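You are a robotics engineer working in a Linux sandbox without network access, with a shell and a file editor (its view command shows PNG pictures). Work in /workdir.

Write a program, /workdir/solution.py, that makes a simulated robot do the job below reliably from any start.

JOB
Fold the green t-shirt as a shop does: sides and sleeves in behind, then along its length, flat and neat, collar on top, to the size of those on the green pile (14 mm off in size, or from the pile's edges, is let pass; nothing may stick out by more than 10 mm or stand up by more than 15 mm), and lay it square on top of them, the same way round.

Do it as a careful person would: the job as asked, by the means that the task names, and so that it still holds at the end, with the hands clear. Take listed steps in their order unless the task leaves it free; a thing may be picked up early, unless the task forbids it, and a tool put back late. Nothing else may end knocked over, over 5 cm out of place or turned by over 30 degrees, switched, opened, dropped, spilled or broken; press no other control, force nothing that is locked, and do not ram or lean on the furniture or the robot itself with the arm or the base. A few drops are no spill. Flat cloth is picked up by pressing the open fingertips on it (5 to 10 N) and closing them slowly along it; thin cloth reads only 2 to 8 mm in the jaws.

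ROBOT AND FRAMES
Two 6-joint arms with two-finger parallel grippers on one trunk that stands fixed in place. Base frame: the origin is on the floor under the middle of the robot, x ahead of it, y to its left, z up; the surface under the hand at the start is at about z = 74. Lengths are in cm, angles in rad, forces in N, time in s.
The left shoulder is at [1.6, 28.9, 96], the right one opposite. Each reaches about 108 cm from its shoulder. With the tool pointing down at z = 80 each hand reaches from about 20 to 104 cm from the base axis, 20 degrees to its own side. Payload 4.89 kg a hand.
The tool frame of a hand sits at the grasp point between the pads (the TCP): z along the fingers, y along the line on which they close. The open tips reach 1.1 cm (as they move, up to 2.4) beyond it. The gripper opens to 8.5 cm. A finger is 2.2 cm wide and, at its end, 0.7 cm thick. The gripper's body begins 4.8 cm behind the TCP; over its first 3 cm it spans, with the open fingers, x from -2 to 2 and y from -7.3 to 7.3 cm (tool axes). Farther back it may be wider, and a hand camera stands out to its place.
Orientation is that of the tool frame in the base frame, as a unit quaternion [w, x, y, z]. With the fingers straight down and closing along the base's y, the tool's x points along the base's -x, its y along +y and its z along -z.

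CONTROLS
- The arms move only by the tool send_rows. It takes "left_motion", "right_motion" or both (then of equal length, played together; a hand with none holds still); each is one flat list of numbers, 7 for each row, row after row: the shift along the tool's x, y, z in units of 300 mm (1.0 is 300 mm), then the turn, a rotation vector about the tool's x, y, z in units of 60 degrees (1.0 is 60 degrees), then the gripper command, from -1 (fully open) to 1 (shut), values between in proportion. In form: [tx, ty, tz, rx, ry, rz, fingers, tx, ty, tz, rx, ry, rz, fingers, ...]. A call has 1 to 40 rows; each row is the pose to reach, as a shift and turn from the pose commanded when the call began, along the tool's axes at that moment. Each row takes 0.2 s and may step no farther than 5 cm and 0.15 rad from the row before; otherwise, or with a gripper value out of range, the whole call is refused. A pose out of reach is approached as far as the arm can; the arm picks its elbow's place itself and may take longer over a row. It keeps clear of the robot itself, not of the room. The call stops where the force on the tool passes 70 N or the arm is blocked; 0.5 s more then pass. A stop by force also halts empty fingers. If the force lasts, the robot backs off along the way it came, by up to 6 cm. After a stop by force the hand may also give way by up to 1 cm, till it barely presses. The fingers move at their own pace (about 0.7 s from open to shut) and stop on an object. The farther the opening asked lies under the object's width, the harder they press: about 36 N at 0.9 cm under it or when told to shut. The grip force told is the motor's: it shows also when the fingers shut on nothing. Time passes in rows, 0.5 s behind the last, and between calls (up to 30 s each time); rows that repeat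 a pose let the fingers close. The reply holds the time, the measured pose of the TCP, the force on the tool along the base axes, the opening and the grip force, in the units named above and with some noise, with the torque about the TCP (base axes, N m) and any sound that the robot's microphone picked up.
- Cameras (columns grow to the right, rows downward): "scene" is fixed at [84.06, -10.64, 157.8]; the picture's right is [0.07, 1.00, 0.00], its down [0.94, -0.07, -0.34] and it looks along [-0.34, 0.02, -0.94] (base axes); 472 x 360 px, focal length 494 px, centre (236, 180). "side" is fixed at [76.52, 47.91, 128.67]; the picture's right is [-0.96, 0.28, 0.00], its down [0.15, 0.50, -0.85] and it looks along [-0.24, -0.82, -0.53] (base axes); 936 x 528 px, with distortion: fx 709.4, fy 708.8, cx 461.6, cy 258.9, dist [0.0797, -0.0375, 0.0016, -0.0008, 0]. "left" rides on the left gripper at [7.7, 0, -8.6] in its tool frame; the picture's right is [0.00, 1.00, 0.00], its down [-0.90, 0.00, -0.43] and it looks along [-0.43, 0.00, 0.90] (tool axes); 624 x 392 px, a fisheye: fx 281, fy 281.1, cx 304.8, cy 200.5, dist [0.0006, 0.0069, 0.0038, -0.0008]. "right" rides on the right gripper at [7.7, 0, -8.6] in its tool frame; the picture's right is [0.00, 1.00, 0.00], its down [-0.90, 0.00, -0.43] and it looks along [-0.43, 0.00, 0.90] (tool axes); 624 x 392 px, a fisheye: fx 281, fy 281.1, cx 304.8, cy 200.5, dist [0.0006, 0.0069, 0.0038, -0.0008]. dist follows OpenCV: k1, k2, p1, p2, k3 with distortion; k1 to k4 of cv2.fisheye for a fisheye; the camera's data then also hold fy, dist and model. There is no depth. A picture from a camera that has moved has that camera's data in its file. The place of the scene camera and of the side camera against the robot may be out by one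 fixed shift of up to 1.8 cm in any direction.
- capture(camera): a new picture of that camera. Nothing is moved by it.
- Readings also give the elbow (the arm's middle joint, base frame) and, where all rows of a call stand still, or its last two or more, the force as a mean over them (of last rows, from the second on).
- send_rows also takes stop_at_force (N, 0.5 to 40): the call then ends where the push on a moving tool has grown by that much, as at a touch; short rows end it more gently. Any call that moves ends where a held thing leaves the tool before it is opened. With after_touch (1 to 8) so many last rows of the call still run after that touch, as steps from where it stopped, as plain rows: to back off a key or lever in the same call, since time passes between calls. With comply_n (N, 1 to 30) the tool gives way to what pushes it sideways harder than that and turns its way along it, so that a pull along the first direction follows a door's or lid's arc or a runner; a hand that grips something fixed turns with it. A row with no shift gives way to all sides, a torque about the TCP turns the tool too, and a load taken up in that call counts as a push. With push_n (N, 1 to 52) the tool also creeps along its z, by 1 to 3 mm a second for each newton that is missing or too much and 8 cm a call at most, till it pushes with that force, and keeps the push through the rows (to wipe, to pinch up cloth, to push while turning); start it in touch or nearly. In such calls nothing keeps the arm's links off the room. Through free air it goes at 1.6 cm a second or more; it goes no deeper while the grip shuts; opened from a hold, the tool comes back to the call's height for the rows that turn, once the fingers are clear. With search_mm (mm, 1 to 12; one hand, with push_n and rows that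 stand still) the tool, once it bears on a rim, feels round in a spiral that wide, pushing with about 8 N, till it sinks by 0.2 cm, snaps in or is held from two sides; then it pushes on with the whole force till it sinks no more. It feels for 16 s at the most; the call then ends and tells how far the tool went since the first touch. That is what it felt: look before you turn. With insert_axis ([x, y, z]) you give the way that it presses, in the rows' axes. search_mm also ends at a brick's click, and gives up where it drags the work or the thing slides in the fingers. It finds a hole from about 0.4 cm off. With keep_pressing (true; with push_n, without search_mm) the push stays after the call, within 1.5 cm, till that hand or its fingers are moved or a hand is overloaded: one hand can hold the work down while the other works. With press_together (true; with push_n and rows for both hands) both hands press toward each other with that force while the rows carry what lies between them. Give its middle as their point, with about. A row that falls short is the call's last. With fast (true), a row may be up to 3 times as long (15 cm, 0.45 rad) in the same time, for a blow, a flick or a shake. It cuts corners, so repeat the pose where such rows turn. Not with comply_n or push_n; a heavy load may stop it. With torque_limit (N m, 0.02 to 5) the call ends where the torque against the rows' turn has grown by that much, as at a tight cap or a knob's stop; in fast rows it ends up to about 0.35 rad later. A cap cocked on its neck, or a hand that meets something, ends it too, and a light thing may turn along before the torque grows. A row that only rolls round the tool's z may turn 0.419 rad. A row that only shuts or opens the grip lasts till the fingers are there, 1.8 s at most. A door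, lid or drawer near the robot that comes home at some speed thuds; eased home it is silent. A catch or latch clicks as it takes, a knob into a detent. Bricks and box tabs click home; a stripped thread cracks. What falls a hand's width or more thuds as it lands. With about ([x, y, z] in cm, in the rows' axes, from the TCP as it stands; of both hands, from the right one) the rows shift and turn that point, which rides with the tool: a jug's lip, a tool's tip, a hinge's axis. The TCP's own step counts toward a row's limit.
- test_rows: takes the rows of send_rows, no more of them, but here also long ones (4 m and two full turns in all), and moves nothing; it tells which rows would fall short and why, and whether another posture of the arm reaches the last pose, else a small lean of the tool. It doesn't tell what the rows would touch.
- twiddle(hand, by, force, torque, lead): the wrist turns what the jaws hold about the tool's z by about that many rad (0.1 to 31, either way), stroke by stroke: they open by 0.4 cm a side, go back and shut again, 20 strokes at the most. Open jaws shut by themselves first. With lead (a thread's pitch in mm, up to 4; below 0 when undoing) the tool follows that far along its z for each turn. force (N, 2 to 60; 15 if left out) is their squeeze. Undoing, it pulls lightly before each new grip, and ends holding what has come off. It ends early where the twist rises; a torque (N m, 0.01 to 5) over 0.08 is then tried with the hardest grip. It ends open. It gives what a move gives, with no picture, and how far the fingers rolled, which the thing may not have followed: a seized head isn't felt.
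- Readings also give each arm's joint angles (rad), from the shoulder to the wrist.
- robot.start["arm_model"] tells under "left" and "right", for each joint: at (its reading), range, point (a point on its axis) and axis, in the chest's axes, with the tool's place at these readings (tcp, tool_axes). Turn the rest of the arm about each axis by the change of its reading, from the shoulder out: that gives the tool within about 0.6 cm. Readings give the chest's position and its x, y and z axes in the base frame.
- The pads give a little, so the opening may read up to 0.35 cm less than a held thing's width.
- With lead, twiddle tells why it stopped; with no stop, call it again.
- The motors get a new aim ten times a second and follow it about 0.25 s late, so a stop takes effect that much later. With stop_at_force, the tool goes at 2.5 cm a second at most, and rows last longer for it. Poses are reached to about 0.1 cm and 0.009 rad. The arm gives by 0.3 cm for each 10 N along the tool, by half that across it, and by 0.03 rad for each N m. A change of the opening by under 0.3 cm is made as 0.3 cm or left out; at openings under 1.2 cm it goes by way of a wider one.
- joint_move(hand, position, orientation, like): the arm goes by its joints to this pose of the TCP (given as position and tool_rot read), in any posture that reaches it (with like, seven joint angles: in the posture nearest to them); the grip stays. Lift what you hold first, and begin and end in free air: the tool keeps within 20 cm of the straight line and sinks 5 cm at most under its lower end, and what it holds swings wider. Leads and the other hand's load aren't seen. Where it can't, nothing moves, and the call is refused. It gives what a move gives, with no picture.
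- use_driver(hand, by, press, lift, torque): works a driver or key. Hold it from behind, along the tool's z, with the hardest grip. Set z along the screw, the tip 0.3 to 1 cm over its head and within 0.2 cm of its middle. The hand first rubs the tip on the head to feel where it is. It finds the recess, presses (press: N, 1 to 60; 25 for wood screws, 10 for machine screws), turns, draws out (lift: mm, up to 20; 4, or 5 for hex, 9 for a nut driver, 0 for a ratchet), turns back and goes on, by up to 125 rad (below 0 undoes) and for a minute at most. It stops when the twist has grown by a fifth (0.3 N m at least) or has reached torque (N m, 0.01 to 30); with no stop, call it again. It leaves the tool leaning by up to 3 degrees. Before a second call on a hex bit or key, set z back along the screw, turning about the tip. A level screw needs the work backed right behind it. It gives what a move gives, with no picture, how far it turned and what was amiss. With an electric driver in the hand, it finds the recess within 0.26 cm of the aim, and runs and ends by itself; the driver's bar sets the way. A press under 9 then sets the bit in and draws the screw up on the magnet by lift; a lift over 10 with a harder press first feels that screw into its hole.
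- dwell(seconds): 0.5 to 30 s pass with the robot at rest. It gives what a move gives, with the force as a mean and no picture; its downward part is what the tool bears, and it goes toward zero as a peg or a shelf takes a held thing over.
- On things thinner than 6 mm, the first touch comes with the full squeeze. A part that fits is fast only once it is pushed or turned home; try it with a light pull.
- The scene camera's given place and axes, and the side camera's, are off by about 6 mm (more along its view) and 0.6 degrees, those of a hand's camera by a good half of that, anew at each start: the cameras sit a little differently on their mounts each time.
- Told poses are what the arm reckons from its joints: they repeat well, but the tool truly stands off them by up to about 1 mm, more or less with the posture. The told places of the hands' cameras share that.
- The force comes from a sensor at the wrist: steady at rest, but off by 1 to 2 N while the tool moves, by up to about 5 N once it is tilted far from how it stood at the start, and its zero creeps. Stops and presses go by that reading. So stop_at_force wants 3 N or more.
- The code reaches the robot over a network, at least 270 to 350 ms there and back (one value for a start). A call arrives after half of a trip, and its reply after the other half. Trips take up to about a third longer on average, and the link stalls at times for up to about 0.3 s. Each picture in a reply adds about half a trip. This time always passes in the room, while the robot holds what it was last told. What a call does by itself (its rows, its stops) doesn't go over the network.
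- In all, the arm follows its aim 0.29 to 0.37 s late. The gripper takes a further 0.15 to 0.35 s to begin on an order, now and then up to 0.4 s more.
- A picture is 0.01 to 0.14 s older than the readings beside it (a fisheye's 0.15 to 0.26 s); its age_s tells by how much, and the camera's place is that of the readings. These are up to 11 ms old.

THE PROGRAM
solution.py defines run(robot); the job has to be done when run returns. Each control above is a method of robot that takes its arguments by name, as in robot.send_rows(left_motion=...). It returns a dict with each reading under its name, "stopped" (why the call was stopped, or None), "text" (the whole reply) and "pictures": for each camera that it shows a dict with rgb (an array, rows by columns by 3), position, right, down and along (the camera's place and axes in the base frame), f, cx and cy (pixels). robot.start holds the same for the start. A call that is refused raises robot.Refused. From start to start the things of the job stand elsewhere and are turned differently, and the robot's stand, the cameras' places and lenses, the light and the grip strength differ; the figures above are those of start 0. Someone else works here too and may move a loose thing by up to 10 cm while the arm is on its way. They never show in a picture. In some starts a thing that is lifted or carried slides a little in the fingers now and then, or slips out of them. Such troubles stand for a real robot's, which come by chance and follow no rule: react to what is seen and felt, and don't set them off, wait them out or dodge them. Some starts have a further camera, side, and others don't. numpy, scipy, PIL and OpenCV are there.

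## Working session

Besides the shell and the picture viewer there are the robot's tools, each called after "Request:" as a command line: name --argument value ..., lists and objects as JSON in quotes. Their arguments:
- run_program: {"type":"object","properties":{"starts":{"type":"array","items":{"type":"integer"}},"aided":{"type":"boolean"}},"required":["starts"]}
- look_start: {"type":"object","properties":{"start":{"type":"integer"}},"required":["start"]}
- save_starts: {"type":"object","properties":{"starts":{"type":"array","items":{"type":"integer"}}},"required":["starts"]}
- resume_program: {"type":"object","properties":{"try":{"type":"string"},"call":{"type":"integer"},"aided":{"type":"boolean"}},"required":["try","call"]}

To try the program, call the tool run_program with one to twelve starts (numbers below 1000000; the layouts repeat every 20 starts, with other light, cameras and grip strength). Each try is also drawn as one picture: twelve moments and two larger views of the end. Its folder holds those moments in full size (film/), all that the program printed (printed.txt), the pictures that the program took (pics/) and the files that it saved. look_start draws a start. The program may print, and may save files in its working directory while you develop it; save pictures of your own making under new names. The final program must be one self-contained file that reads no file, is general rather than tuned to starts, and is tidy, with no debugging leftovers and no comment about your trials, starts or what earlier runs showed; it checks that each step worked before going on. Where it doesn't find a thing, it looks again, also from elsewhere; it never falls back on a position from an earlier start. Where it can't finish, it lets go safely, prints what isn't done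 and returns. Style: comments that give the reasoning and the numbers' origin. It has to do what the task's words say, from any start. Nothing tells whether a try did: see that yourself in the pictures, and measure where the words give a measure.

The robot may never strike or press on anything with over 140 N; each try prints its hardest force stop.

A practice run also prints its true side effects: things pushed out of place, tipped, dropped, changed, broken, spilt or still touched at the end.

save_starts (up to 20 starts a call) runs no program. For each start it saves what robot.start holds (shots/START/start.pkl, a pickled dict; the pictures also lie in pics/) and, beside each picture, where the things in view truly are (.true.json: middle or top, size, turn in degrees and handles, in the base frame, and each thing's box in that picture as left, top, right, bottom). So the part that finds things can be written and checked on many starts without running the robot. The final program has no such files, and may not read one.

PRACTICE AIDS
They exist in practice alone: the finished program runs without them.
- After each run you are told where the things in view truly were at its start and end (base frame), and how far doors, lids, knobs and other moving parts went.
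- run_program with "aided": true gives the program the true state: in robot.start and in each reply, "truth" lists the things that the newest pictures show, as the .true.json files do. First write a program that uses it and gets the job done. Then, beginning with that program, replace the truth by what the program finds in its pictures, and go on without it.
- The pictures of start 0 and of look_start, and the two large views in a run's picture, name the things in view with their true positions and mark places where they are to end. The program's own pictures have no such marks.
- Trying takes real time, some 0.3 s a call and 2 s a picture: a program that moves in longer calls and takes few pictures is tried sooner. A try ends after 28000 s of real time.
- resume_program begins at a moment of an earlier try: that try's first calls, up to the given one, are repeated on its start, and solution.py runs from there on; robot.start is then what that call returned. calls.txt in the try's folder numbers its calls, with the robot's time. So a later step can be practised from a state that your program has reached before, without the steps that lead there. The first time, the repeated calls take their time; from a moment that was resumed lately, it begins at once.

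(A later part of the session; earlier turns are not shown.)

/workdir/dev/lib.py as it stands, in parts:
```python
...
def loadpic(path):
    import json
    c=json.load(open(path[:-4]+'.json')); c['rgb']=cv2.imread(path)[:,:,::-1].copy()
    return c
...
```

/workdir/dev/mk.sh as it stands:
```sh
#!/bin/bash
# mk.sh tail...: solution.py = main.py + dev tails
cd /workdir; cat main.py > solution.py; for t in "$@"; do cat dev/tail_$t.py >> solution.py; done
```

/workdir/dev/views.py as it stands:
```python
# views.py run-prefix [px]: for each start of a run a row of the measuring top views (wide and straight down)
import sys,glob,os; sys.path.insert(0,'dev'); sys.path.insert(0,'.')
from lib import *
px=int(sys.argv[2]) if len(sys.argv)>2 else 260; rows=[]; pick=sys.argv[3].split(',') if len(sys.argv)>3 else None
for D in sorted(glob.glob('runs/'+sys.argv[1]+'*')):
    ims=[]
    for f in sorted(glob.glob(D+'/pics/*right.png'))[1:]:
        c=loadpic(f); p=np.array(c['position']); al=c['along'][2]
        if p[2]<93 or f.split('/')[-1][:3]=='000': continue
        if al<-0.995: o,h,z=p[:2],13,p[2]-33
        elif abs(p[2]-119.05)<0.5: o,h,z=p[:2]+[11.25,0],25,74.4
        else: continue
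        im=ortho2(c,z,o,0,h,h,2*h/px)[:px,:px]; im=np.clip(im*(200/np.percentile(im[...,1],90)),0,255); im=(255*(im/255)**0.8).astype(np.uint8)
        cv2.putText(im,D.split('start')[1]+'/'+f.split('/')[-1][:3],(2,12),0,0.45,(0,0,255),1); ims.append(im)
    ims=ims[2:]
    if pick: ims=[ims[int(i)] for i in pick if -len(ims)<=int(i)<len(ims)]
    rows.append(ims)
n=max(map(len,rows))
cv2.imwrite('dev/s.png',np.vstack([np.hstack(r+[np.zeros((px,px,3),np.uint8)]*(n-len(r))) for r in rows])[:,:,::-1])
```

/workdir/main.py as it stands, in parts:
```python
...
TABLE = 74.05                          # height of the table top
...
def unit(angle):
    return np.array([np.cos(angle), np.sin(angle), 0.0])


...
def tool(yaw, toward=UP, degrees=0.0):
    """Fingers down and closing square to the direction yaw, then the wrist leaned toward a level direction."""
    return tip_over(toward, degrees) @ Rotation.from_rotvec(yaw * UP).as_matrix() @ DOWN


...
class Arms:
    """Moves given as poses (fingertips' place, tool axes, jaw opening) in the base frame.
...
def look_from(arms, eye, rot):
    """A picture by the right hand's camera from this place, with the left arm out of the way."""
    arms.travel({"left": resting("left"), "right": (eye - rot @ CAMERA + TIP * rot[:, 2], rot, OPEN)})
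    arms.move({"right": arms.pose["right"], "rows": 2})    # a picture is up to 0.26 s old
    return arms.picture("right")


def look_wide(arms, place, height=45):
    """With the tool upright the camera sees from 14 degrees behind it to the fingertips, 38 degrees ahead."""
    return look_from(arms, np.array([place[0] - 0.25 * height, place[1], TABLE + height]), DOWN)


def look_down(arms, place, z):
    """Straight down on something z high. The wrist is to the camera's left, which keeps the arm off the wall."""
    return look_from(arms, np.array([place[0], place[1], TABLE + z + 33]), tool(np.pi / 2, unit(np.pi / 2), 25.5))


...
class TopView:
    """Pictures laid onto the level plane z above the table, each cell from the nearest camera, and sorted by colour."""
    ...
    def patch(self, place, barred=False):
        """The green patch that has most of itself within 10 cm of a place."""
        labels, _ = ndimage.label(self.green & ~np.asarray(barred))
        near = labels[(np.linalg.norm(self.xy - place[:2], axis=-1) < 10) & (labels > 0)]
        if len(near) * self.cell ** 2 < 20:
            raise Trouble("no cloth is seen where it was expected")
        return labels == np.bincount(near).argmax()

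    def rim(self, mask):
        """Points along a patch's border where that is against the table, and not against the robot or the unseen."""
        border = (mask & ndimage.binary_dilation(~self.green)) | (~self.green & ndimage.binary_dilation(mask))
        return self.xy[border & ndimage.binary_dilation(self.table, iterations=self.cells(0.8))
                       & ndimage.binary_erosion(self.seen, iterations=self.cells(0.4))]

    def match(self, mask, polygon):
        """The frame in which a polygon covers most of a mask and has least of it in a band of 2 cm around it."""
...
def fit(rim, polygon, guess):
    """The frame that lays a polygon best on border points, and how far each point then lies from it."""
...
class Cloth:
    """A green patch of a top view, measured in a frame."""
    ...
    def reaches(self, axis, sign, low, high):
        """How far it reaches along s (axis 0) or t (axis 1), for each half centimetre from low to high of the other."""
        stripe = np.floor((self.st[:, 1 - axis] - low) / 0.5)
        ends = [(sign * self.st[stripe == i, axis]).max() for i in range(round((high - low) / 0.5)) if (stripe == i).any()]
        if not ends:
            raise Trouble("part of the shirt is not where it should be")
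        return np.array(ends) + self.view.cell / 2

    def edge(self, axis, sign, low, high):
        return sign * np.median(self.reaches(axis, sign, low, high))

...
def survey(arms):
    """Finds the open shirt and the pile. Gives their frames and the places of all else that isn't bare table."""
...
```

Request:
run_program --starts '[43,29,67,36,20,34]' --aided true

```text
start 43: the program crashed; ended at 160 s after 76 calls; force stops 0; side effects: fair tee is still touched; picture: runs/046_start43/film.png
truly, at the start (base frame, cm): green t-shirt middle [67.7, 3.4, 74.2], its own corners (two of the hem, then the upper outer ends) [[49.3, 16.6, 74.2], [49.6, -10.3, 74.4], [76.7, -17.4, 74.3], [76.2, 24.4, 74.3]], the middle of its top edge [83.7, 3.6, 74.2], 100% lying open; duster middle [61.2, 38.0, 75.8], its own corners [[58.7, 49.2, 74.5], [60.5, 39.5, 74.1], [70.2, 29.5, 74.8], [55.1, 40.9, 74.3]], 25% lying open; folded green t-shirt middle [45.8, -27.3, 77.0], turned -73.0 degrees; folded green t-shirt middle [45.4, -26.5, 75.0], turned -75.0 degrees
truly, at the end (base frame, cm): green t-shirt middle [53.1, 7.1, 74.7], its own corners (two of the hem, then the upper outer ends) [[70.3, 11.2, 75.2], [70.5, 3.4, 75.6], [45.9, 10.4, 75.0], [44.5, 2.9, 75.8]], the middle of its top edge [43.0, 7.3, 74.5], 51% lying open; duster middle [61.2, 38.0, 75.8], its own corners [[58.7, 49.2, 74.5], [60.5, 39.5, 74.1], [70.2, 29.5, 74.8], [55.1, 40.9, 74.3]], 25% lying open; folded green t-shirt middle [45.4, -26.5, 75.0], turned -75.0 degrees; folded green t-shirt middle [45.8, -27.3, 77.0], turned -73.0 degrees
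3 {'gather': 3.3, 'brush': 0}
  shirt (49.14, 3.14, 0.6 deg) [0.16, 0.31, 0.5]
    top 0.85 [27.3, -20.8] [27.3, 21.0]
  shirt (71.11, 8.19, -178.6 deg) [0.36, 3.11, 4.12]
    top 2.15 [25.5, 19.9] [24.4, -19.4]
  short 1.52
  shirt (70.61, 8.55, -177.5 deg) [0.47, 2.48, 3.45]
    top 2.05 [25.6, 19.8] [25.4, -19.6]
  short 0.8
  shirt (70.61, 7.77, -177.9 deg) [0.41, 1.01, 1.21]
    top 1.55 [25.5, 19.2] [26.9, -20.4]
  shirt (70.69, 7.38, -178.5 deg) [0.2, 0.57, 0.77]
    top 1.75 [25.3, -3.5] [27.1, -20.6]
  shirt (70.64, 7.79, -177.4 deg) [0.18, 0.71, 1.09]
    top 3.15 [25.3, -3.7] [26.5, 3.6]
  strip 0.2 34.89 -0.18 [7.78, 7.96, 8.01, 7.94, 7.74, 7.66, 7.46, 6.88] [8.0, 8.2, 8.02, 7.97, 7.8, 7.86, 7.95, 6.5]
Traceback (most recent call last):
  File "solution.py", line 760, in run
    _run(robot)
    ~~~~^^^^^^^
  File "solution.py", line 718, in run
    packet = fold_length(arms, see_shirt(arms, shirt.frame, narrowed(HALF, HALF), pile, 0.6))
  File "solution.py", line 669, in fold_length
    swing(arms, {"right": collar - hem - 12.3}, -frame.along, 45, 3, 0.95, {})
    ~~~~~^^^^^^^^^^^^^^^^^^^^^^^^^^^^^^^^^^^^^^^^^^^^^^^^^^^^^^^^^^^^^^^^^^^^^
  File "solution.py", line 528, in swing
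    arms.move(*ways, step=2)
    ~~~~~~~~~^^^^^^^^^^^^^^^
  File "solution.py", line 214, in move
    raise Trouble("the arms would meet" if gap < 0.3 else "a pose is out of reach")
<run_path>.Trouble: a pose is out of reach

start 29: the program ran to its end; ended at 300 s after 159 calls; force stops 0; side effects: none; picture: runs/046_start29/film.png
truly, at the start (base frame, cm): green t-shirt middle [68.9, 2.0, 74.2], its own corners (two of the hem, then the upper outer ends) [[49.9, 14.4, 74.2], [51.5, -12.5, 74.4], [78.8, -18.3, 74.3], [76.4, 23.4, 74.3]], the middle of its top edge [84.9, 3.0, 74.2], 100% lying open; folded green t-shirt middle [60.8, -38.2, 77.0], turned -58.0 degrees; duster middle [61.2, 38.1, 75.8], its own corners [[58.7, 49.2, 74.5], [60.5, 39.6, 74.1], [70.1, 29.6, 74.8], [55.1, 40.9, 74.3]], 25% lying open; folded green t-shirt middle [60.2, -38.0, 75.0], turned -60.0 degrees
truly, at the end (base frame, cm): green t-shirt middle [59.5, -36.2, 79.2], its own corners (two of the hem, then the upper outer ends) [[64.6, -40.2, 78.2], [57.6, -35.7, 78.2], [64.4, -35.7, 80.2], [59.0, -41.8, 79.2]], the middle of its top edge [65.2, -44.4, 78.4], 29% lying open; folded green t-shirt middle [60.8, -38.2, 77.0], turned -58.0 degrees; duster middle [61.2, 38.1, 75.8], its own corners [[58.7, 49.2, 74.5], [60.5, 39.6, 74.1], [70.1, 29.6, 74.8], [55.1, 40.9, 74.3]], 25% lying open; folded green t-shirt middle [60.2, -38.0, 75.0], turned -60.0 degrees
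9 {'gather': 3.3, 'brush': 0}
  shirt (50.66, 0.29, 3.9 deg) [0.1, 0.23, 0.37]
    top 0.85 [26.8, -20.5] [27.3, 21.3]
  shirt (72.22, 0.89, -177.9 deg) [0.2, 0.37, 0.49]
    top 1.45 [27.1, 19.9] [26.9, -21.0]
  short 0.17
  shirt (72.36, -0.05, -179.0 deg) [0.14, 0.33, 0.51]
    top 1.95 [25.9, -4.3] [27.1, -21.1]
  shirt (72.60, -0.09, -179.2 deg) [0.17, 0.37, 0.53]
    top 2.75 [26.1, -4.5] [26.9, 3.3]
  strip 0.25 35.37 -0.03 [7.71, 7.77, 7.84, 7.77, 7.71, 7.65, 7.59, 7.28] [7.8, 7.86, 7.92, 7.86, 7.79, 7.6, 7.79, 7.6]
  packet (72.42, -0.22, -44.6 deg) size 15.8 17.15
    top 3.95 [-0.0, 4.1] [2.1, -3.8]
  packet (72.12, 0.22, 45.4 deg) size 17.34 16.31
    top 2.75 [4.1, -0.6] [-3.9, -2.6]
  packet (61.05, -38.20, 32.2 deg) size 15.77 17.12
    top 2.75 [33.9, 27.0] [26.6, 23.2]
  packet (49.31, -18.17, 32.5 deg) size 17.33 16.44
    top 2.85 [4.1, -0.6] [-3.9, -2.6]
  staged [0.72, 0.21] 0.32
  packet (49.29, -18.17, 32.6 deg) size 17.33 16.48
    top 2.85 [4.0, -0.6] [-3.9, -2.6]
  staged [0.7, 0.21] 0.45
  packet (49.30, -18.17, 32.6 deg) size 17.33 16.46
    top 2.85 [4.0, -0.6] [-3.9, -2.6]
  staged [0.71, 0.21] 0.41
  held 0.4
  packet (60.18, -36.91, 34.2 deg) size 18.93 16.06
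    top 6.95 [4.2, -1.4] [-3.7, -3.4]
  laid [-0.05, 1.55] 2.04

start 67: the program ran to its end; ended at 284 s after 149 calls; force stops 0; side effects: none; picture: runs/046_start67/film.png
truly, at the start (base frame, cm): green t-shirt middle [69.1, 1.5, 74.2], its own corners (two of the hem, then the upper outer ends) [[52.8, 17.2, 74.2], [49.3, -9.5, 74.4], [75.0, -20.4, 74.3], [80.5, 21.0, 74.3]], the middle of its top edge [85.0, -0.6, 74.2], 100% lying open; folded green t-shirt middle [64.3, -40.4, 77.0], turned -63.0 degrees; folded green t-shirt middle [63.8, -39.8, 75.0], turned -66.0 degrees; duster middle [61.2, 38.1, 75.8], its own corners [[58.7, 49.2, 74.5], [60.5, 39.6, 74.1], [70.1, 29.6, 74.8], [55.1, 40.9, 74.3]], 25% lying open
truly, at the end (base frame, cm): green t-shirt middle [63.8, -41.1, 79.0], its own corners (two of the hem, then the upper outer ends) [[68.8, -35.2, 78.9], [72.3, -42.2, 79.0], [63.4, -36.8, 79.5], [68.5, -44.6, 79.0]], the middle of its top edge [71.9, -36.9, 78.2], 31% lying open; duster middle [61.2, 38.1, 75.8], its own corners [[58.7, 49.2, 74.5], [60.5, 39.6, 74.1], [70.1, 29.6, 74.8], [55.1, 40.9, 74.3]], 25% lying open; folded green t-shirt middle [64.3, -40.4, 77.0], turned -63.0 degrees; folded green t-shirt middle [63.8, -39.8, 75.0], turned -66.0 degrees
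7 {'gather': 2.4, 'brush': 0}
  shirt (50.83, 3.56, -7.8 deg) [0.11, 0.24, 0.38]
    top 0.85 [27.2, -20.5] [27.0, 21.3]
  shirt (72.06, -0.21, 179.3 deg) [0.38, 0.74, 0.97]
    top 1.75 [26.4, 19.8] [26.5, -20.4]
  short 1.14
  shirt (71.66, -0.34, 179.0 deg) [0.26, 0.56, 0.72]
    top 1.35 [26.3, 19.8] [26.5, -20.6]
  short 0.0
  shirt (71.80, -1.06, 178.3 deg) [0.17, 0.38, 0.57]
    top 1.65 [25.8, -4.4] [26.9, -20.7]
  shirt (72.01, -1.31, 177.5 deg) [0.25, 0.53, 0.78]
    top 2.55 [25.9, -4.7] [26.4, 4.5]
  strip 0.38 35.37 0.03 [7.73, 7.81, 7.76, 7.7, 7.65, 7.6, 7.54, 7.24] [7.93, 7.96, 7.9, 7.83, 7.63, 7.43, 7.48, 7.16]
  packet (69.60, -1.45, 27.9 deg) size 15.6 17.5
    top 3.15 [0.1, 4.4] [1.6, -5.0]
  packet (69.52, -1.51, 27.5 deg) size 15.89 18.21
    top 2.45 [0.2, 4.4] [1.7, -4.9]
  packet (64.48, -40.38, 25.7 deg) size 15.73 17.07
    top 2.45 [21.5, 37.2] [23.2, 28.0]
  packet (54.44, -19.32, 25.5 deg) size 15.9 18.21
    top 2.55 [0.3, 4.3] [1.7, -4.9]
  staged [0.08, 0.34] -0.15
  held 0.72
  packet (64.72, -40.47, 26.1 deg) size 16.15 17.94
    top 6.45 [0.4, 3.9] [1.6, -5.4]
  laid [0.18, -0.18] 0.38

start 36: the program ran to its end; ended at 323 s after 159 calls; force stops 0; side effects: none; picture: runs/046_start36/film.png
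truly, at the start (base frame, cm): green t-shirt middle [66.1, -11.4, 74.2], its own corners (two of the hem, then the upper outer ends) [[48.2, 2.4, 74.2], [47.7, -24.5, 74.4], [74.5, -32.5, 74.3], [75.4, 9.3, 74.3]], the middle of its top edge [82.2, -11.8, 74.2], 100% lying open; duster middle [61.2, 28.0, 75.8], its own corners [[58.7, 39.2, 74.5], [60.5, 29.5, 74.1], [70.1, 19.5, 74.8], [55.1, 30.9, 74.3]], 25% lying open; folded green t-shirt middle [46.8, -41.6, 77.0], turned -72.0 degrees; folded green t-shirt middle [46.5, -40.9, 75.0], turned -75.0 degrees
truly, at the end (base frame, cm): green t-shirt middle [45.9, -41.2, 79.0], its own corners (two of the hem, then the upper outer ends) [[52.3, -37.1, 79.0], [54.2, -43.9, 79.0], [46.4, -37.5, 79.5], [49.9, -44.3, 78.5]], the middle of its top edge [54.2, -37.7, 78.8], 30% lying open; folded green t-shirt middle [46.9, -41.7, 77.0], turned -72.0 degrees; duster middle [61.2, 28.0, 75.8], its own corners [[58.7, 39.2, 74.5], [60.5, 29.5, 74.1], [70.1, 19.5, 74.8], [55.1, 30.9, 74.3]], 25% lying open
16 {'gather': 2.4, 'brush': 0}
  shirt (47.65, -11.44, -1.3 deg) [0.3, 0.46, 0.62]
    top 0.85 [27.3, -20.4] [27.3, 21.4]
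  shirt (71.32, -0.98, 179.0 deg) [0.48, 0.81, 0.99]
    top 1.55 [27.0, 20.0] [27.1, -20.6]
  short 0.79
  shirt (71.03, -1.68, 178.3 deg) [0.44, 0.91, 1.06]
    top 1.55 [26.4, 19.5] [27.0, -21.0]
  short 0.56
  shirt (71.01, -1.66, 178.7 deg) [0.6, 1.01, 1.13]
    top 1.55 [26.8, 19.2] [27.0, -21.0]
  shirt (70.81, -2.30, 178.3 deg) [0.29, 0.59, 0.89]
    top 2.05 [26.0, -3.2] [27.0, -21.3]
  shirt (70.48, -2.41, 178.8 deg) [0.16, 0.91, 1.6]
    top 2.55 [25.6, -3.9] [26.2, 3.9]
  strip 0.15 34.39 -0.21 [7.81, 7.78, 7.74, 7.71, 7.68, 7.51, 7.23, 6.44] [7.95, 7.86, 7.89, 7.92, 7.83, 7.74, 7.77, 7.68]
  packet (70.89, -3.17, 41.9 deg) size 15.38 16.61
    top 3.55 [0.6, 4.0] [2.1, -4.1]
  packet (70.77, -3.19, 41.8 deg) size 15.74 17.22
    top 2.65 [0.8, 3.8] [2.2, -4.2]
  packet (47.03, -41.82, 17.0 deg) size 15.44 16.65
    top 2.65 [33.1, 33.8] [37.8, 27.2]
  packet (40.63, -19.84, 17.4 deg) size 15.75 17.24
    top 2.65 [0.6, 3.8] [2.1, -4.2]
  staged [0.3, -0.1] 0.44
  held 0.72
  packet (47.04, -41.33, 19.8 deg) size 15.83 17.24
    top 6.65 [0.7, 3.8] [1.7, -3.8]
  laid [0.15, 0.47] 2.79

start 20: the program ran to its end; ended at 306 s after 158 calls; force stops 0; side effects: none; picture: runs/046_start20/film.png
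truly, at the start (base frame, cm): green t-shirt middle [75.5, -7.5, 74.2], its own corners (two of the hem, then the upper outer ends) [[56.2, 4.3, 74.2], [58.6, -22.5, 74.4], [86.1, -27.6, 74.3], [82.5, 14.1, 74.3]], the middle of its top edge [91.6, -6.1, 74.2], 100% lying open; folded green t-shirt middle [72.5, -46.5, 77.0], turned -114.0 degrees; folded green t-shirt middle [72.2, -46.4, 75.0], turned -117.0 degrees; duster middle [71.2, 28.0, 75.8], its own corners [[68.7, 39.2, 74.5], [70.5, 29.5, 74.1], [80.1, 19.5, 74.8], [65.1, 30.9, 74.3]], 25% lying open
truly, at the end (base frame, cm): green t-shirt middle [72.1, -45.2, 79.0], its own corners (two of the hem, then the upper outer ends) [[79.4, -45.4, 78.9], [74.8, -53.1, 79.0], [75.1, -42.2, 79.4], [72.7, -49.4, 78.5]], the middle of its top edge [80.9, -48.6, 78.2], 31% lying open; duster middle [71.2, 28.0, 75.8], its own corners [[68.7, 39.2, 74.5], [70.5, 29.5, 74.1], [80.1, 19.5, 74.8], [65.1, 30.9, 74.3]], 25% lying open; folded green t-shirt middle [72.5, -46.5, 77.0], turned -114.0 degrees; folded green t-shirt middle [72.2, -46.4, 75.0], turned -117.0 degrees
0 {'gather': 3.3, 'brush': 0}
  shirt (57.61, -9.05, 5.1 deg) [0.33, 0.48, 0.58]
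    top 0.85 [26.7, -21.0] [26.8, 20.9]
  shirt (72.92, -0.90, -179.8 deg) [0.44, 0.62, 0.75]
    top 1.15 [27.2, 20.5] [27.1, -20.3]
  short 0.86
  shirt (72.85, -0.64, -179.9 deg) [0.44, 0.94, 1.06]
    top 1.25 [27.2, 20.8] [27.2, -19.7]
  short 0.66
  shirt (72.62, -1.31, -179.4 deg) [0.48, 1.26, 1.43]
    top 1.25 [27.0, 19.9] [27.0, -20.5]
  shirt (72.58, -1.78, 179.9 deg) [0.27, 0.72, 1.1]
    top 2.45 [25.5, -3.5] [27.2, -20.5]
  moved? 22.42 1.53 of 589.33
  shirt (72.46, -1.55, -179.0 deg) [0.36, 1.21, 1.66]
    top 2.75 [25.2, -3.8] [26.1, 3.6]
  strip 0.23 34.55 -0.61 [7.74, 7.4, 7.45, 7.24, 7.16, 6.83, 6.5, 6.04] [7.4, 7.61, 7.69, 7.77, 7.72, 7.81, 7.89, 7.84]
  packet (74.68, -1.63, -35.3 deg) size 15.49 17.25
    top 3.15 [0.2, 4.3] [1.7, -3.8]
  packet (74.66, -1.64, -35.1 deg) size 16.01 17.87
    top 2.55 [0.2, 4.5] [1.7, -3.4]
  packet (72.25, -46.29, -24.9 deg) size 15.27 16.57
    top 2.55 [-15.6, 45.9] [-15.5, 37.9]
  packet (81.95, -25.26, -25.2 deg) size 15.96 17.91
    top 2.55 [0.3, 4.3] [1.7, -3.5]
  staged [-0.05, 0.16] -0.32
  held 0.8
  packet (72.63, -45.98, -26.8 deg) size 16.1 17.85
    top 6.55 [0.5, 4.5] [1.6, -3.0]
  laid [0.21, 0.44] -1.9

start 34: the program crashed; ended at 84 s after 42 calls; force stops 0; side effects: none; picture: runs/046_start34/film.png
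truly, at the start (base frame, cm): green t-shirt middle [68.0, 3.3, 74.2], its own corners (two of the hem, then the upper outer ends) [[49.3, 16.2, 74.2], [50.2, -10.7, 74.4], [77.4, -17.3, 74.3], [76.1, 24.4, 74.3]], the middle of its top edge [84.0, 3.8, 74.2], 100% lying open; duster middle [61.2, 38.0, 75.8], its own corners [[58.7, 49.2, 74.5], [60.5, 39.5, 74.1], [70.2, 29.5, 74.8], [55.1, 40.9, 74.3]], 25% lying open; folded green t-shirt middle [71.2, -33.3, 77.0], turned -111.0 degrees; folded green t-shirt middle [70.9, -33.3, 75.0], turned -114.0 degrees
truly, at the end (base frame, cm): green t-shirt middle [53.2, 2.3, 74.4], its own corners (two of the hem, then the upper outer ends) [[71.4, 13.4, 74.2], [70.7, -5.9, 75.5], [45.7, 2.5, 75.2], [44.8, 21.0, 75.0]], the middle of its top edge [37.4, 0.8, 74.2], 83% lying open; folded green t-shirt middle [71.2, -33.3, 77.0], turned -111.0 degrees; folded green t-shirt middle [70.9, -33.3, 75.0], turned -114.0 degrees; duster middle [61.2, 38.0, 75.8], its own corners [[58.7, 49.2, 74.5], [60.5, 39.5, 74.1], [70.2, 29.5, 74.8], [55.1, 40.9, 74.3]], 25% lying open
14 {'gather': 3.3, 'brush': 1}
  shirt (49.23, 1.99, 1.6 deg) [0.23, 0.39, 0.55]
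    top 0.85 [27.6, -20.0] [27.5, 21.7]
  shirt (71.48, 0.03, 179.7 deg) [0.53, 0.81, 0.93]
    top 1.75 [26.1, 19.4] [26.7, -21.1]
  short 1.27
  shirt (71.04, -0.72, 178.6 deg) [0.43, 0.95, 1.12]
    top 1.35 [25.9, 19.1] [26.8, -21.3]
  short 0.49
Traceback (most recent call last):
  File "solution.py", line 760, in run
    _run(robot)
    ~~~~^^^^^^^
  File "solution.py", line 715, in run
    fold_side(arms, shirt, 1)
    ~~~~~~~~~^^^^^^^^^^^^^^^^
  File "solution.py", line 654, in fold_side
    arms.move({far: resting(far)})
    ~~~~~~~~~^^^^^^^^^^^^^^^^^^^^^
  File "solution.py", line 214, in move
    raise Trouble("the arms would meet" if gap < 0.3 else "a pose is out of reach")
<run_path>.Trouble: the arms would meet
```

```bash
cd /workdir
python3 dev/views.py 046 250 1,2,3,4,5,6,-1; sed -n 60,72p runs/046_start29/calls.txt | tr '\n' ';'; ls runs/046_start29/film
```

```text
60 123.6 s send_rows;61 127.0 s send_rows;62 130.1 s send_rows;63 131.5 s send_rows;64 135.5 s send_rows;65 136.9 s send_rows;66 137.2 s capture;67 138.8 s send_rows;68 140.2 s send_rows;69 140.5 s capture;70 141.1 s capture;71 143.6 s send_rows;72 145.8 s send_rows;00_0s.png
01_17s.png
02_42s.png
03_61s.png
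04_83s.png
05_106s.png
06_137s.png
07_163s.png
08_194s.png
09_229s.png
10_268s.png
11_300s.png
```

View /workdir/dev/s.png

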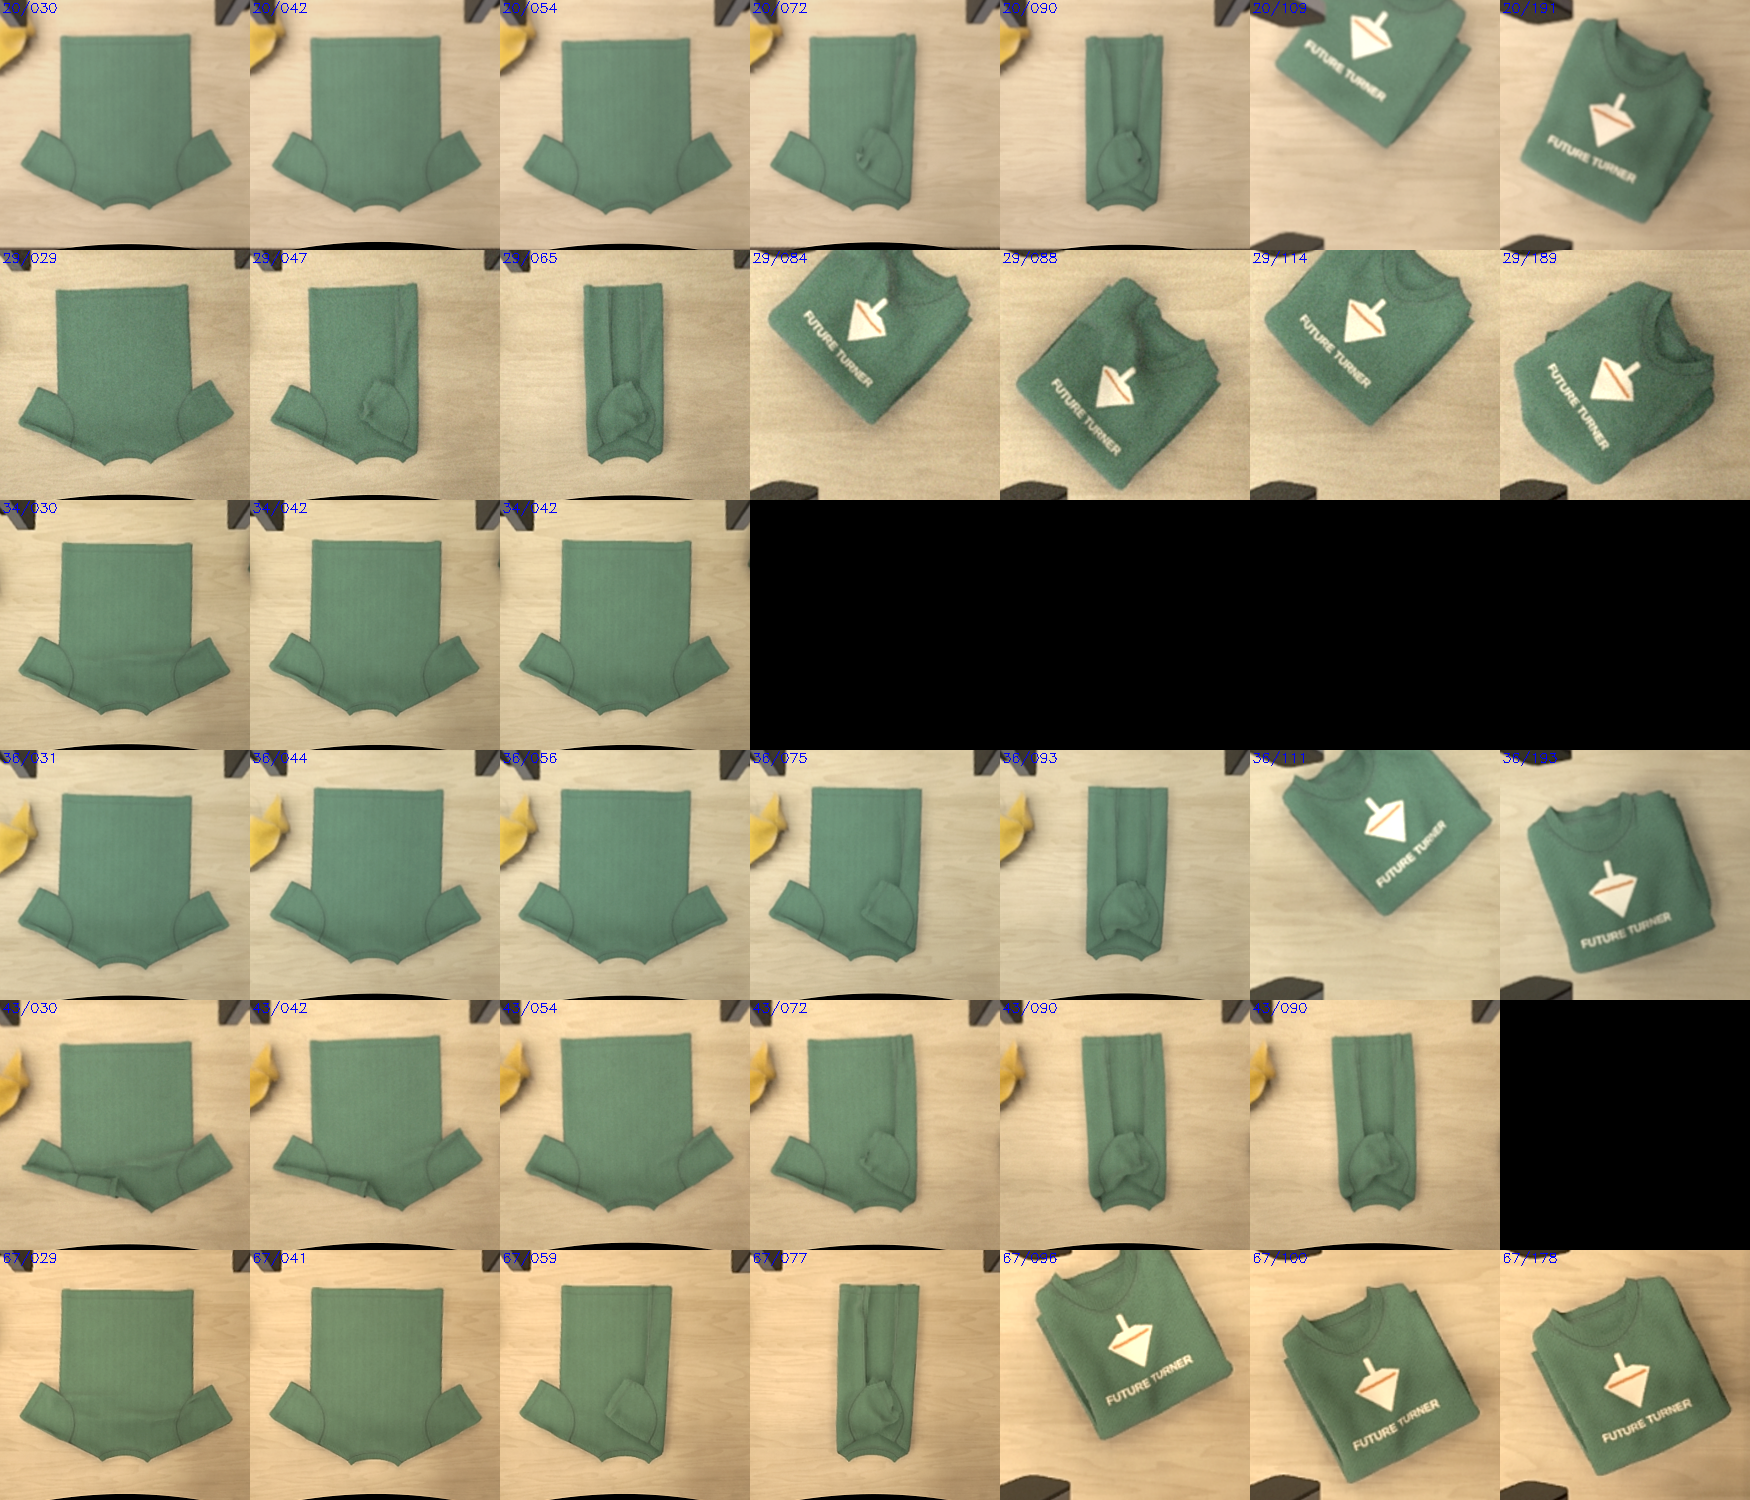

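```bash
cd /workdir
cat > dev/t4.py <<'P'
import sys,glob; sys.path.insert(0,'.'); sys.path.insert(0,'dev')
import main as M, numpy as np, cv2
from lib import loadpic
from scipy import ndimage
for D in sorted(glob.glob('runs/046*'))+['runs/036_start10']:
    f=[f for f in sorted(glob.glob(D+'/pics/*right.png'))][3]
    c=loadpic(f); c['jaw']=8.5; mid=np.array(c['position'][:2])+[11.25,0]
    v=M.TopView([c],mid,(26,28),0.3,0.1); m=v.patch(mid)
    fr,g=M.fit(v.rim(m),M.SHIRT,v.match(m,M.SHIRT))
    def size(m):
        k=M.Cloth(v,m,fr); return k.edge(1,1,3,16)-k.edge(1,-1,3,16), k.edge(0,1,-1,1)-k.edge(0,-1,-8,8), np.mean([k.reaches(0,1,a,a+4).max() for a in(-6.5,2.5)])-k.edge(0,-1,-8,8), k.reaches(1,1,22,30).max()+k.reaches(1,-1,22,30).max()
    wood=np.median(v.rgb[v.table],0); cl=np.median(v.rgb[m],0)
    gr=v.rgb[...,1]-v.rgb[...,0]*wood[1]/wood[0]
    lev=np.median(gr[m])
    m2=ndimage.binary_fill_holes((gr>lev/2)&ndimage.binary_dilation(m,iterations=6))
    r=v.rgb[...,0]; m3=ndimage.binary_fill_holes((r<(wood[0]+cl[0])/2)&ndimage.binary_dilation(m,iterations=6))
    print(D[-7:],wood.round(),cl.round(),'lev %.1f sd %.1f'%(lev,gr[v.table].std()),np.round(size(m),2),np.round(size(m2),2),np.round(size(m3),2))
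P
python3 dev/t4.py
```

```text
start20 [213. 183. 143.] [ 89. 118.  93.] lev 41.5 sd 2.6 [26.32 33.59 34.68 42.2 ] [26.3  33.64 34.7  42.38] [26.68 33.84 35.02 42.41]
start29 [150. 132.  98.] [61. 85. 66.] lev 31.4 sd 2.3 [26.86 34.24 35.35 43.03] [26.83 34.29 35.32 43.03] [27.16 34.4  35.62 43.33]
start34 [165. 146. 106.] [68. 95. 71.] lev 34.4 sd 2.2 [26.56 33.69 34.85 42.43] [26.48 33.77 34.86 42.52] [26.88 33.85 35.09 42.72]
start36 [182. 165. 126.] [ 73. 103.  81.] lev 37.4 sd 2.1 [26.41 33.54 34.64 42.21] [26.38 33.57 34.67 42.22] [26.73 33.75 34.99 42.51]
start43 [170. 144. 103.] [70. 92. 68.] lev 32.8 sd 2.3 [26.6  33.86 35.01 42.7 ] [26.54 33.88 35.02 42.71] [27.02 34.09 35.33 42.91]
start67 [174. 140.  94.] [72. 91. 63.] lev 32.5 sd 2.3 [26.83 34.17 35.32 42.91] [26.8  34.26 35.29 42.91] [27.16 34.38 35.67 43.28]
start10 [153. 138. 100.] [60. 86. 63.] lev 31.0 sd 1.9 [26.81 34.13 35.35 43.08] [26.75 34.19 35.35 43.17] [27.19 34.39 35.63 43.48]
```

```bash
cd /workdir; cat > dev/tail_e.py <<'E'

def run(robot):
    arms = Arms(robot)
    shirt, pile, others = survey(arms)
    m = shirt(18, 0); x = min(m[0], 68)
    for yaw in (-np.pi / 2, np.pi / 2):
        look_from(arms, np.array([x, m[1], TABLE + 32]) - 9 * unit(yaw), tool(yaw))
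    look_down(arms, pile.origin, 3.2); look_down(arms, pile.origin, 3.2 - 11)
    look_wide(arms, m)
E
dev/mk.sh e
```

```text
(no output)
```

Request:
run_program --starts '[20,34,36,43,29,45]' --aided true

```text
start 20: the program ran to its end; ended at 35 s after 21 calls; force stops 0; side effects: none; picture: runs/047_start20/film.png
truly, at the start (base frame, cm): green t-shirt middle [75.5, -7.5, 74.2], its own corners (two of the hem, then the upper outer ends) [[56.2, 4.3, 74.2], [58.6, -22.5, 74.4], [86.1, -27.6, 74.3], [82.5, 14.1, 74.3]], the middle of its top edge [91.6, -6.1, 74.2], 100% lying open; folded green t-shirt middle [72.5, -46.5, 77.0], turned -114.0 degrees; folded green t-shirt middle [72.2, -46.4, 75.0], turned -117.0 degrees; duster middle [71.2, 28.0, 75.8], its own corners [[68.7, 39.2, 74.5], [70.5, 29.5, 74.1], [80.1, 19.5, 74.8], [65.1, 30.9, 74.3]], 25% lying open
truly, at the end (base frame, cm): green t-shirt middle [75.5, -7.5, 74.2], its own corners (two of the hem, then the upper outer ends) [[56.2, 4.3, 74.2], [58.6, -22.5, 74.4], [86.1, -27.6, 74.3], [82.5, 14.1, 74.3]], the middle of its top edge [91.6, -6.1, 74.2], 100% lying open; duster middle [71.2, 28.0, 75.8], its own corners [[68.7, 39.2, 74.5], [70.5, 29.5, 74.1], [80.1, 19.5, 74.8], [65.1, 30.9, 74.3]], 25% lying open

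start 34: the program ran to its end; ended at 35 s after 21 calls; force stops 0; side effects: none; picture: runs/047_start34/film.png
truly, at the start (base frame, cm): green t-shirt middle [68.0, 3.3, 74.2], its own corners (two of the hem, then the upper outer ends) [[49.3, 16.2, 74.2], [50.2, -10.7, 74.4], [77.4, -17.3, 74.3], [76.1, 24.4, 74.3]], the middle of its top edge [84.0, 3.8, 74.2], 100% lying open; duster middle [61.2, 38.0, 75.8], its own corners [[58.7, 49.2, 74.5], [60.5, 39.5, 74.1], [70.2, 29.5, 74.8], [55.1, 40.9, 74.3]], 25% lying open; folded green t-shirt middle [71.2, -33.3, 77.0], turned -111.0 degrees; folded green t-shirt middle [70.9, -33.3, 75.0], turned -114.0 degrees
truly, at the end (base frame, cm): green t-shirt middle [68.0, 3.3, 74.2], its own corners (two of the hem, then the upper outer ends) [[49.3, 16.2, 74.2], [50.2, -10.7, 74.4], [77.4, -17.3, 74.3], [76.1, 24.4, 74.3]], the middle of its top edge [84.0, 3.8, 74.2], 100% lying open; duster middle [61.2, 38.0, 75.8], its own corners [[58.7, 49.2, 74.5], [60.5, 39.5, 74.1], [70.2, 29.5, 74.8], [55.1, 40.9, 74.3]], 25% lying open

start 36: the program ran to its end; ended at 38 s after 21 calls; force stops 0; side effects: none; picture: runs/047_start36/film.png
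truly, at the start (base frame, cm): green t-shirt middle [66.1, -11.4, 74.2], its own corners (two of the hem, then the upper outer ends) [[48.2, 2.4, 74.2], [47.7, -24.5, 74.4], [74.5, -32.5, 74.3], [75.4, 9.3, 74.3]], the middle of its top edge [82.2, -11.8, 74.2], 100% lying open; duster middle [61.2, 28.0, 75.8], its own corners [[58.7, 39.2, 74.5], [60.5, 29.5, 74.1], [70.1, 19.5, 74.8], [55.1, 30.9, 74.3]], 25% lying open; folded green t-shirt middle [46.8, -41.6, 77.0], turned -72.0 degrees; folded green t-shirt middle [46.5, -40.9, 75.0], turned -75.0 degrees
truly, at the end (base frame, cm): green t-shirt middle [66.1, -11.4, 74.2], its own corners (two of the hem, then the upper outer ends) [[48.2, 2.4, 74.2], [47.7, -24.5, 74.4], [74.5, -32.5, 74.3], [75.4, 9.3, 74.3]], the middle of its top edge [82.2, -11.8, 74.2], 100% lying open; duster middle [61.2, 28.0, 75.8], its own corners [[58.7, 39.2, 74.5], [60.5, 29.5, 74.1], [70.1, 19.5, 74.8], [55.1, 30.9, 74.3]], 25% lying open

start 43: the program crashed; ended at 14 s after 9 calls; force stops 0; side effects: none; picture: runs/047_start43/film.png
truly, at the start (base frame, cm): green t-shirt middle [67.7, 3.4, 74.2], its own corners (two of the hem, then the upper outer ends) [[49.3, 16.6, 74.2], [49.6, -10.3, 74.4], [76.7, -17.4, 74.3], [76.2, 24.4, 74.3]], the middle of its top edge [83.7, 3.6, 74.2], 100% lying open; duster middle [61.2, 38.0, 75.8], its own corners [[58.7, 49.2, 74.5], [60.5, 39.5, 74.1], [70.2, 29.5, 74.8], [55.1, 40.9, 74.3]], 25% lying open; folded green t-shirt middle [45.8, -27.3, 77.0], turned -73.0 degrees; folded green t-shirt middle [45.4, -26.5, 75.0], turned -75.0 degrees
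truly, at the end (base frame, cm): green t-shirt middle [67.7, 3.4, 74.2], its own corners (two of the hem, then the upper outer ends) [[49.3, 16.6, 74.2], [49.6, -10.3, 74.4], [76.7, -17.4, 74.3], [76.2, 24.4, 74.3]], the middle of its top edge [83.7, 3.6, 74.2], 100% lying open; duster middle [61.2, 38.0, 75.8], its own corners [[58.7, 49.2, 74.5], [60.5, 39.5, 74.1], [70.2, 29.5, 74.8], [55.1, 40.9, 74.3]], 25% lying open; folded green t-shirt middle [45.8, -27.3, 77.0], turned -73.0 degrees; folded green t-shirt middle [45.4, -26.5, 75.0], turned -75.0 degrees
Traceback (most recent call last):
  File "solution.py", line 740, in run
    look_from(arms, np.array([x, m[1], TABLE + 32]) - 9 * unit(yaw), tool(yaw))
    ~~~~~~~~~^^^^^^^^^^^^^^^^^^^^^^^^^^^^^^^^^^^^^^^^^^^^^^^^^^^^^^^^^^^^^^^^^^
  File "solution.py", line 255, in look_from
    arms.travel({"left": resting("left"), "right": (eye - rot @ CAMERA + TIP * rot[:, 2], rot, OPEN)})
    ~~~~~~~~~~~^^^^^^^^^^^^^^^^^^^^^^^^^^^^^^^^^^^^^^^^^^^^^^^^^^^^^^^^^^^^^^^^^^^^^^^^^^^^^^^^^^^^^^^
  File "solution.py", line 243, in travel
    self.move(*best)
    ~~~~~~~~~^^^^^^^
  File "solution.py", line 214, in move
    raise Trouble("the arms would meet" if gap < 0.3 else "a pose is out of reach")
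<run_path>.Trouble: a pose is out of reach

start 29: the program ran to its end; ended at 34 s after 21 calls; force stops 0; side effects: none; picture: runs/047_start29/film.png
truly, at the start (base frame, cm): green t-shirt middle [68.9, 2.0, 74.2], its own corners (two of the hem, then the upper outer ends) [[49.9, 14.4, 74.2], [51.5, -12.5, 74.4], [78.8, -18.3, 74.3], [76.4, 23.4, 74.3]], the middle of its top edge [84.9, 3.0, 74.2], 100% lying open; folded green t-shirt middle [60.8, -38.2, 77.0], turned -58.0 degrees; duster middle [61.2, 38.1, 75.8], its own corners [[58.7, 49.2, 74.5], [60.5, 39.6, 74.1], [70.1, 29.6, 74.8], [55.1, 40.9, 74.3]], 25% lying open; folded green t-shirt middle [60.2, -38.0, 75.0], turned -60.0 degrees
truly, at the end (base frame, cm): green t-shirt middle [68.9, 2.0, 74.2], its own corners (two of the hem, then the upper outer ends) [[49.9, 14.4, 74.2], [51.5, -12.5, 74.4], [78.8, -18.3, 74.3], [76.4, 23.4, 74.3]], the middle of its top edge [84.9, 3.0, 74.2], 100% lying open; duster middle [61.2, 38.1, 75.8], its own corners [[58.7, 49.2, 74.5], [60.5, 39.6, 74.1], [70.1, 29.6, 74.8], [55.1, 40.9, 74.3]], 25% lying open

start 45: the program ran to its end; ended at 34 s after 21 calls; force stops 0; side effects: none; picture: runs/047_start45/film.png
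truly, at the start (base frame, cm): green t-shirt middle [60.2, 0.4, 74.2], its own corners (two of the hem, then the upper outer ends) [[44.2, 16.4, 74.2], [40.3, -10.2, 74.4], [65.8, -21.5, 74.3], [72.0, 19.8, 74.3]], the middle of its top edge [76.2, -2.0, 74.2], 100% lying open; folded green t-shirt middle [69.6, -34.6, 77.0], turned -69.0 degrees; folded green t-shirt middle [69.2, -33.9, 75.0], turned -72.0 degrees; duster middle [61.2, 38.0, 75.8], its own corners [[58.7, 49.2, 74.5], [60.5, 39.5, 74.1], [70.2, 29.5, 74.8], [55.1, 40.9, 74.3]], 25% lying open
truly, at the end (base frame, cm): green t-shirt middle [60.2, 0.4, 74.2], its own corners (two of the hem, then the upper outer ends) [[44.2, 16.4, 74.2], [40.3, -10.2, 74.4], [65.8, -21.5, 74.3], [72.0, 19.8, 74.3]], the middle of its top edge [76.2, -2.0, 74.2], 100% lying open; duster middle [61.2, 38.0, 75.8], its own corners [[58.7, 49.2, 74.5], [60.5, 39.5, 74.1], [70.2, 29.5, 74.8], [55.1, 40.9, 74.3]], 25% lying open
```

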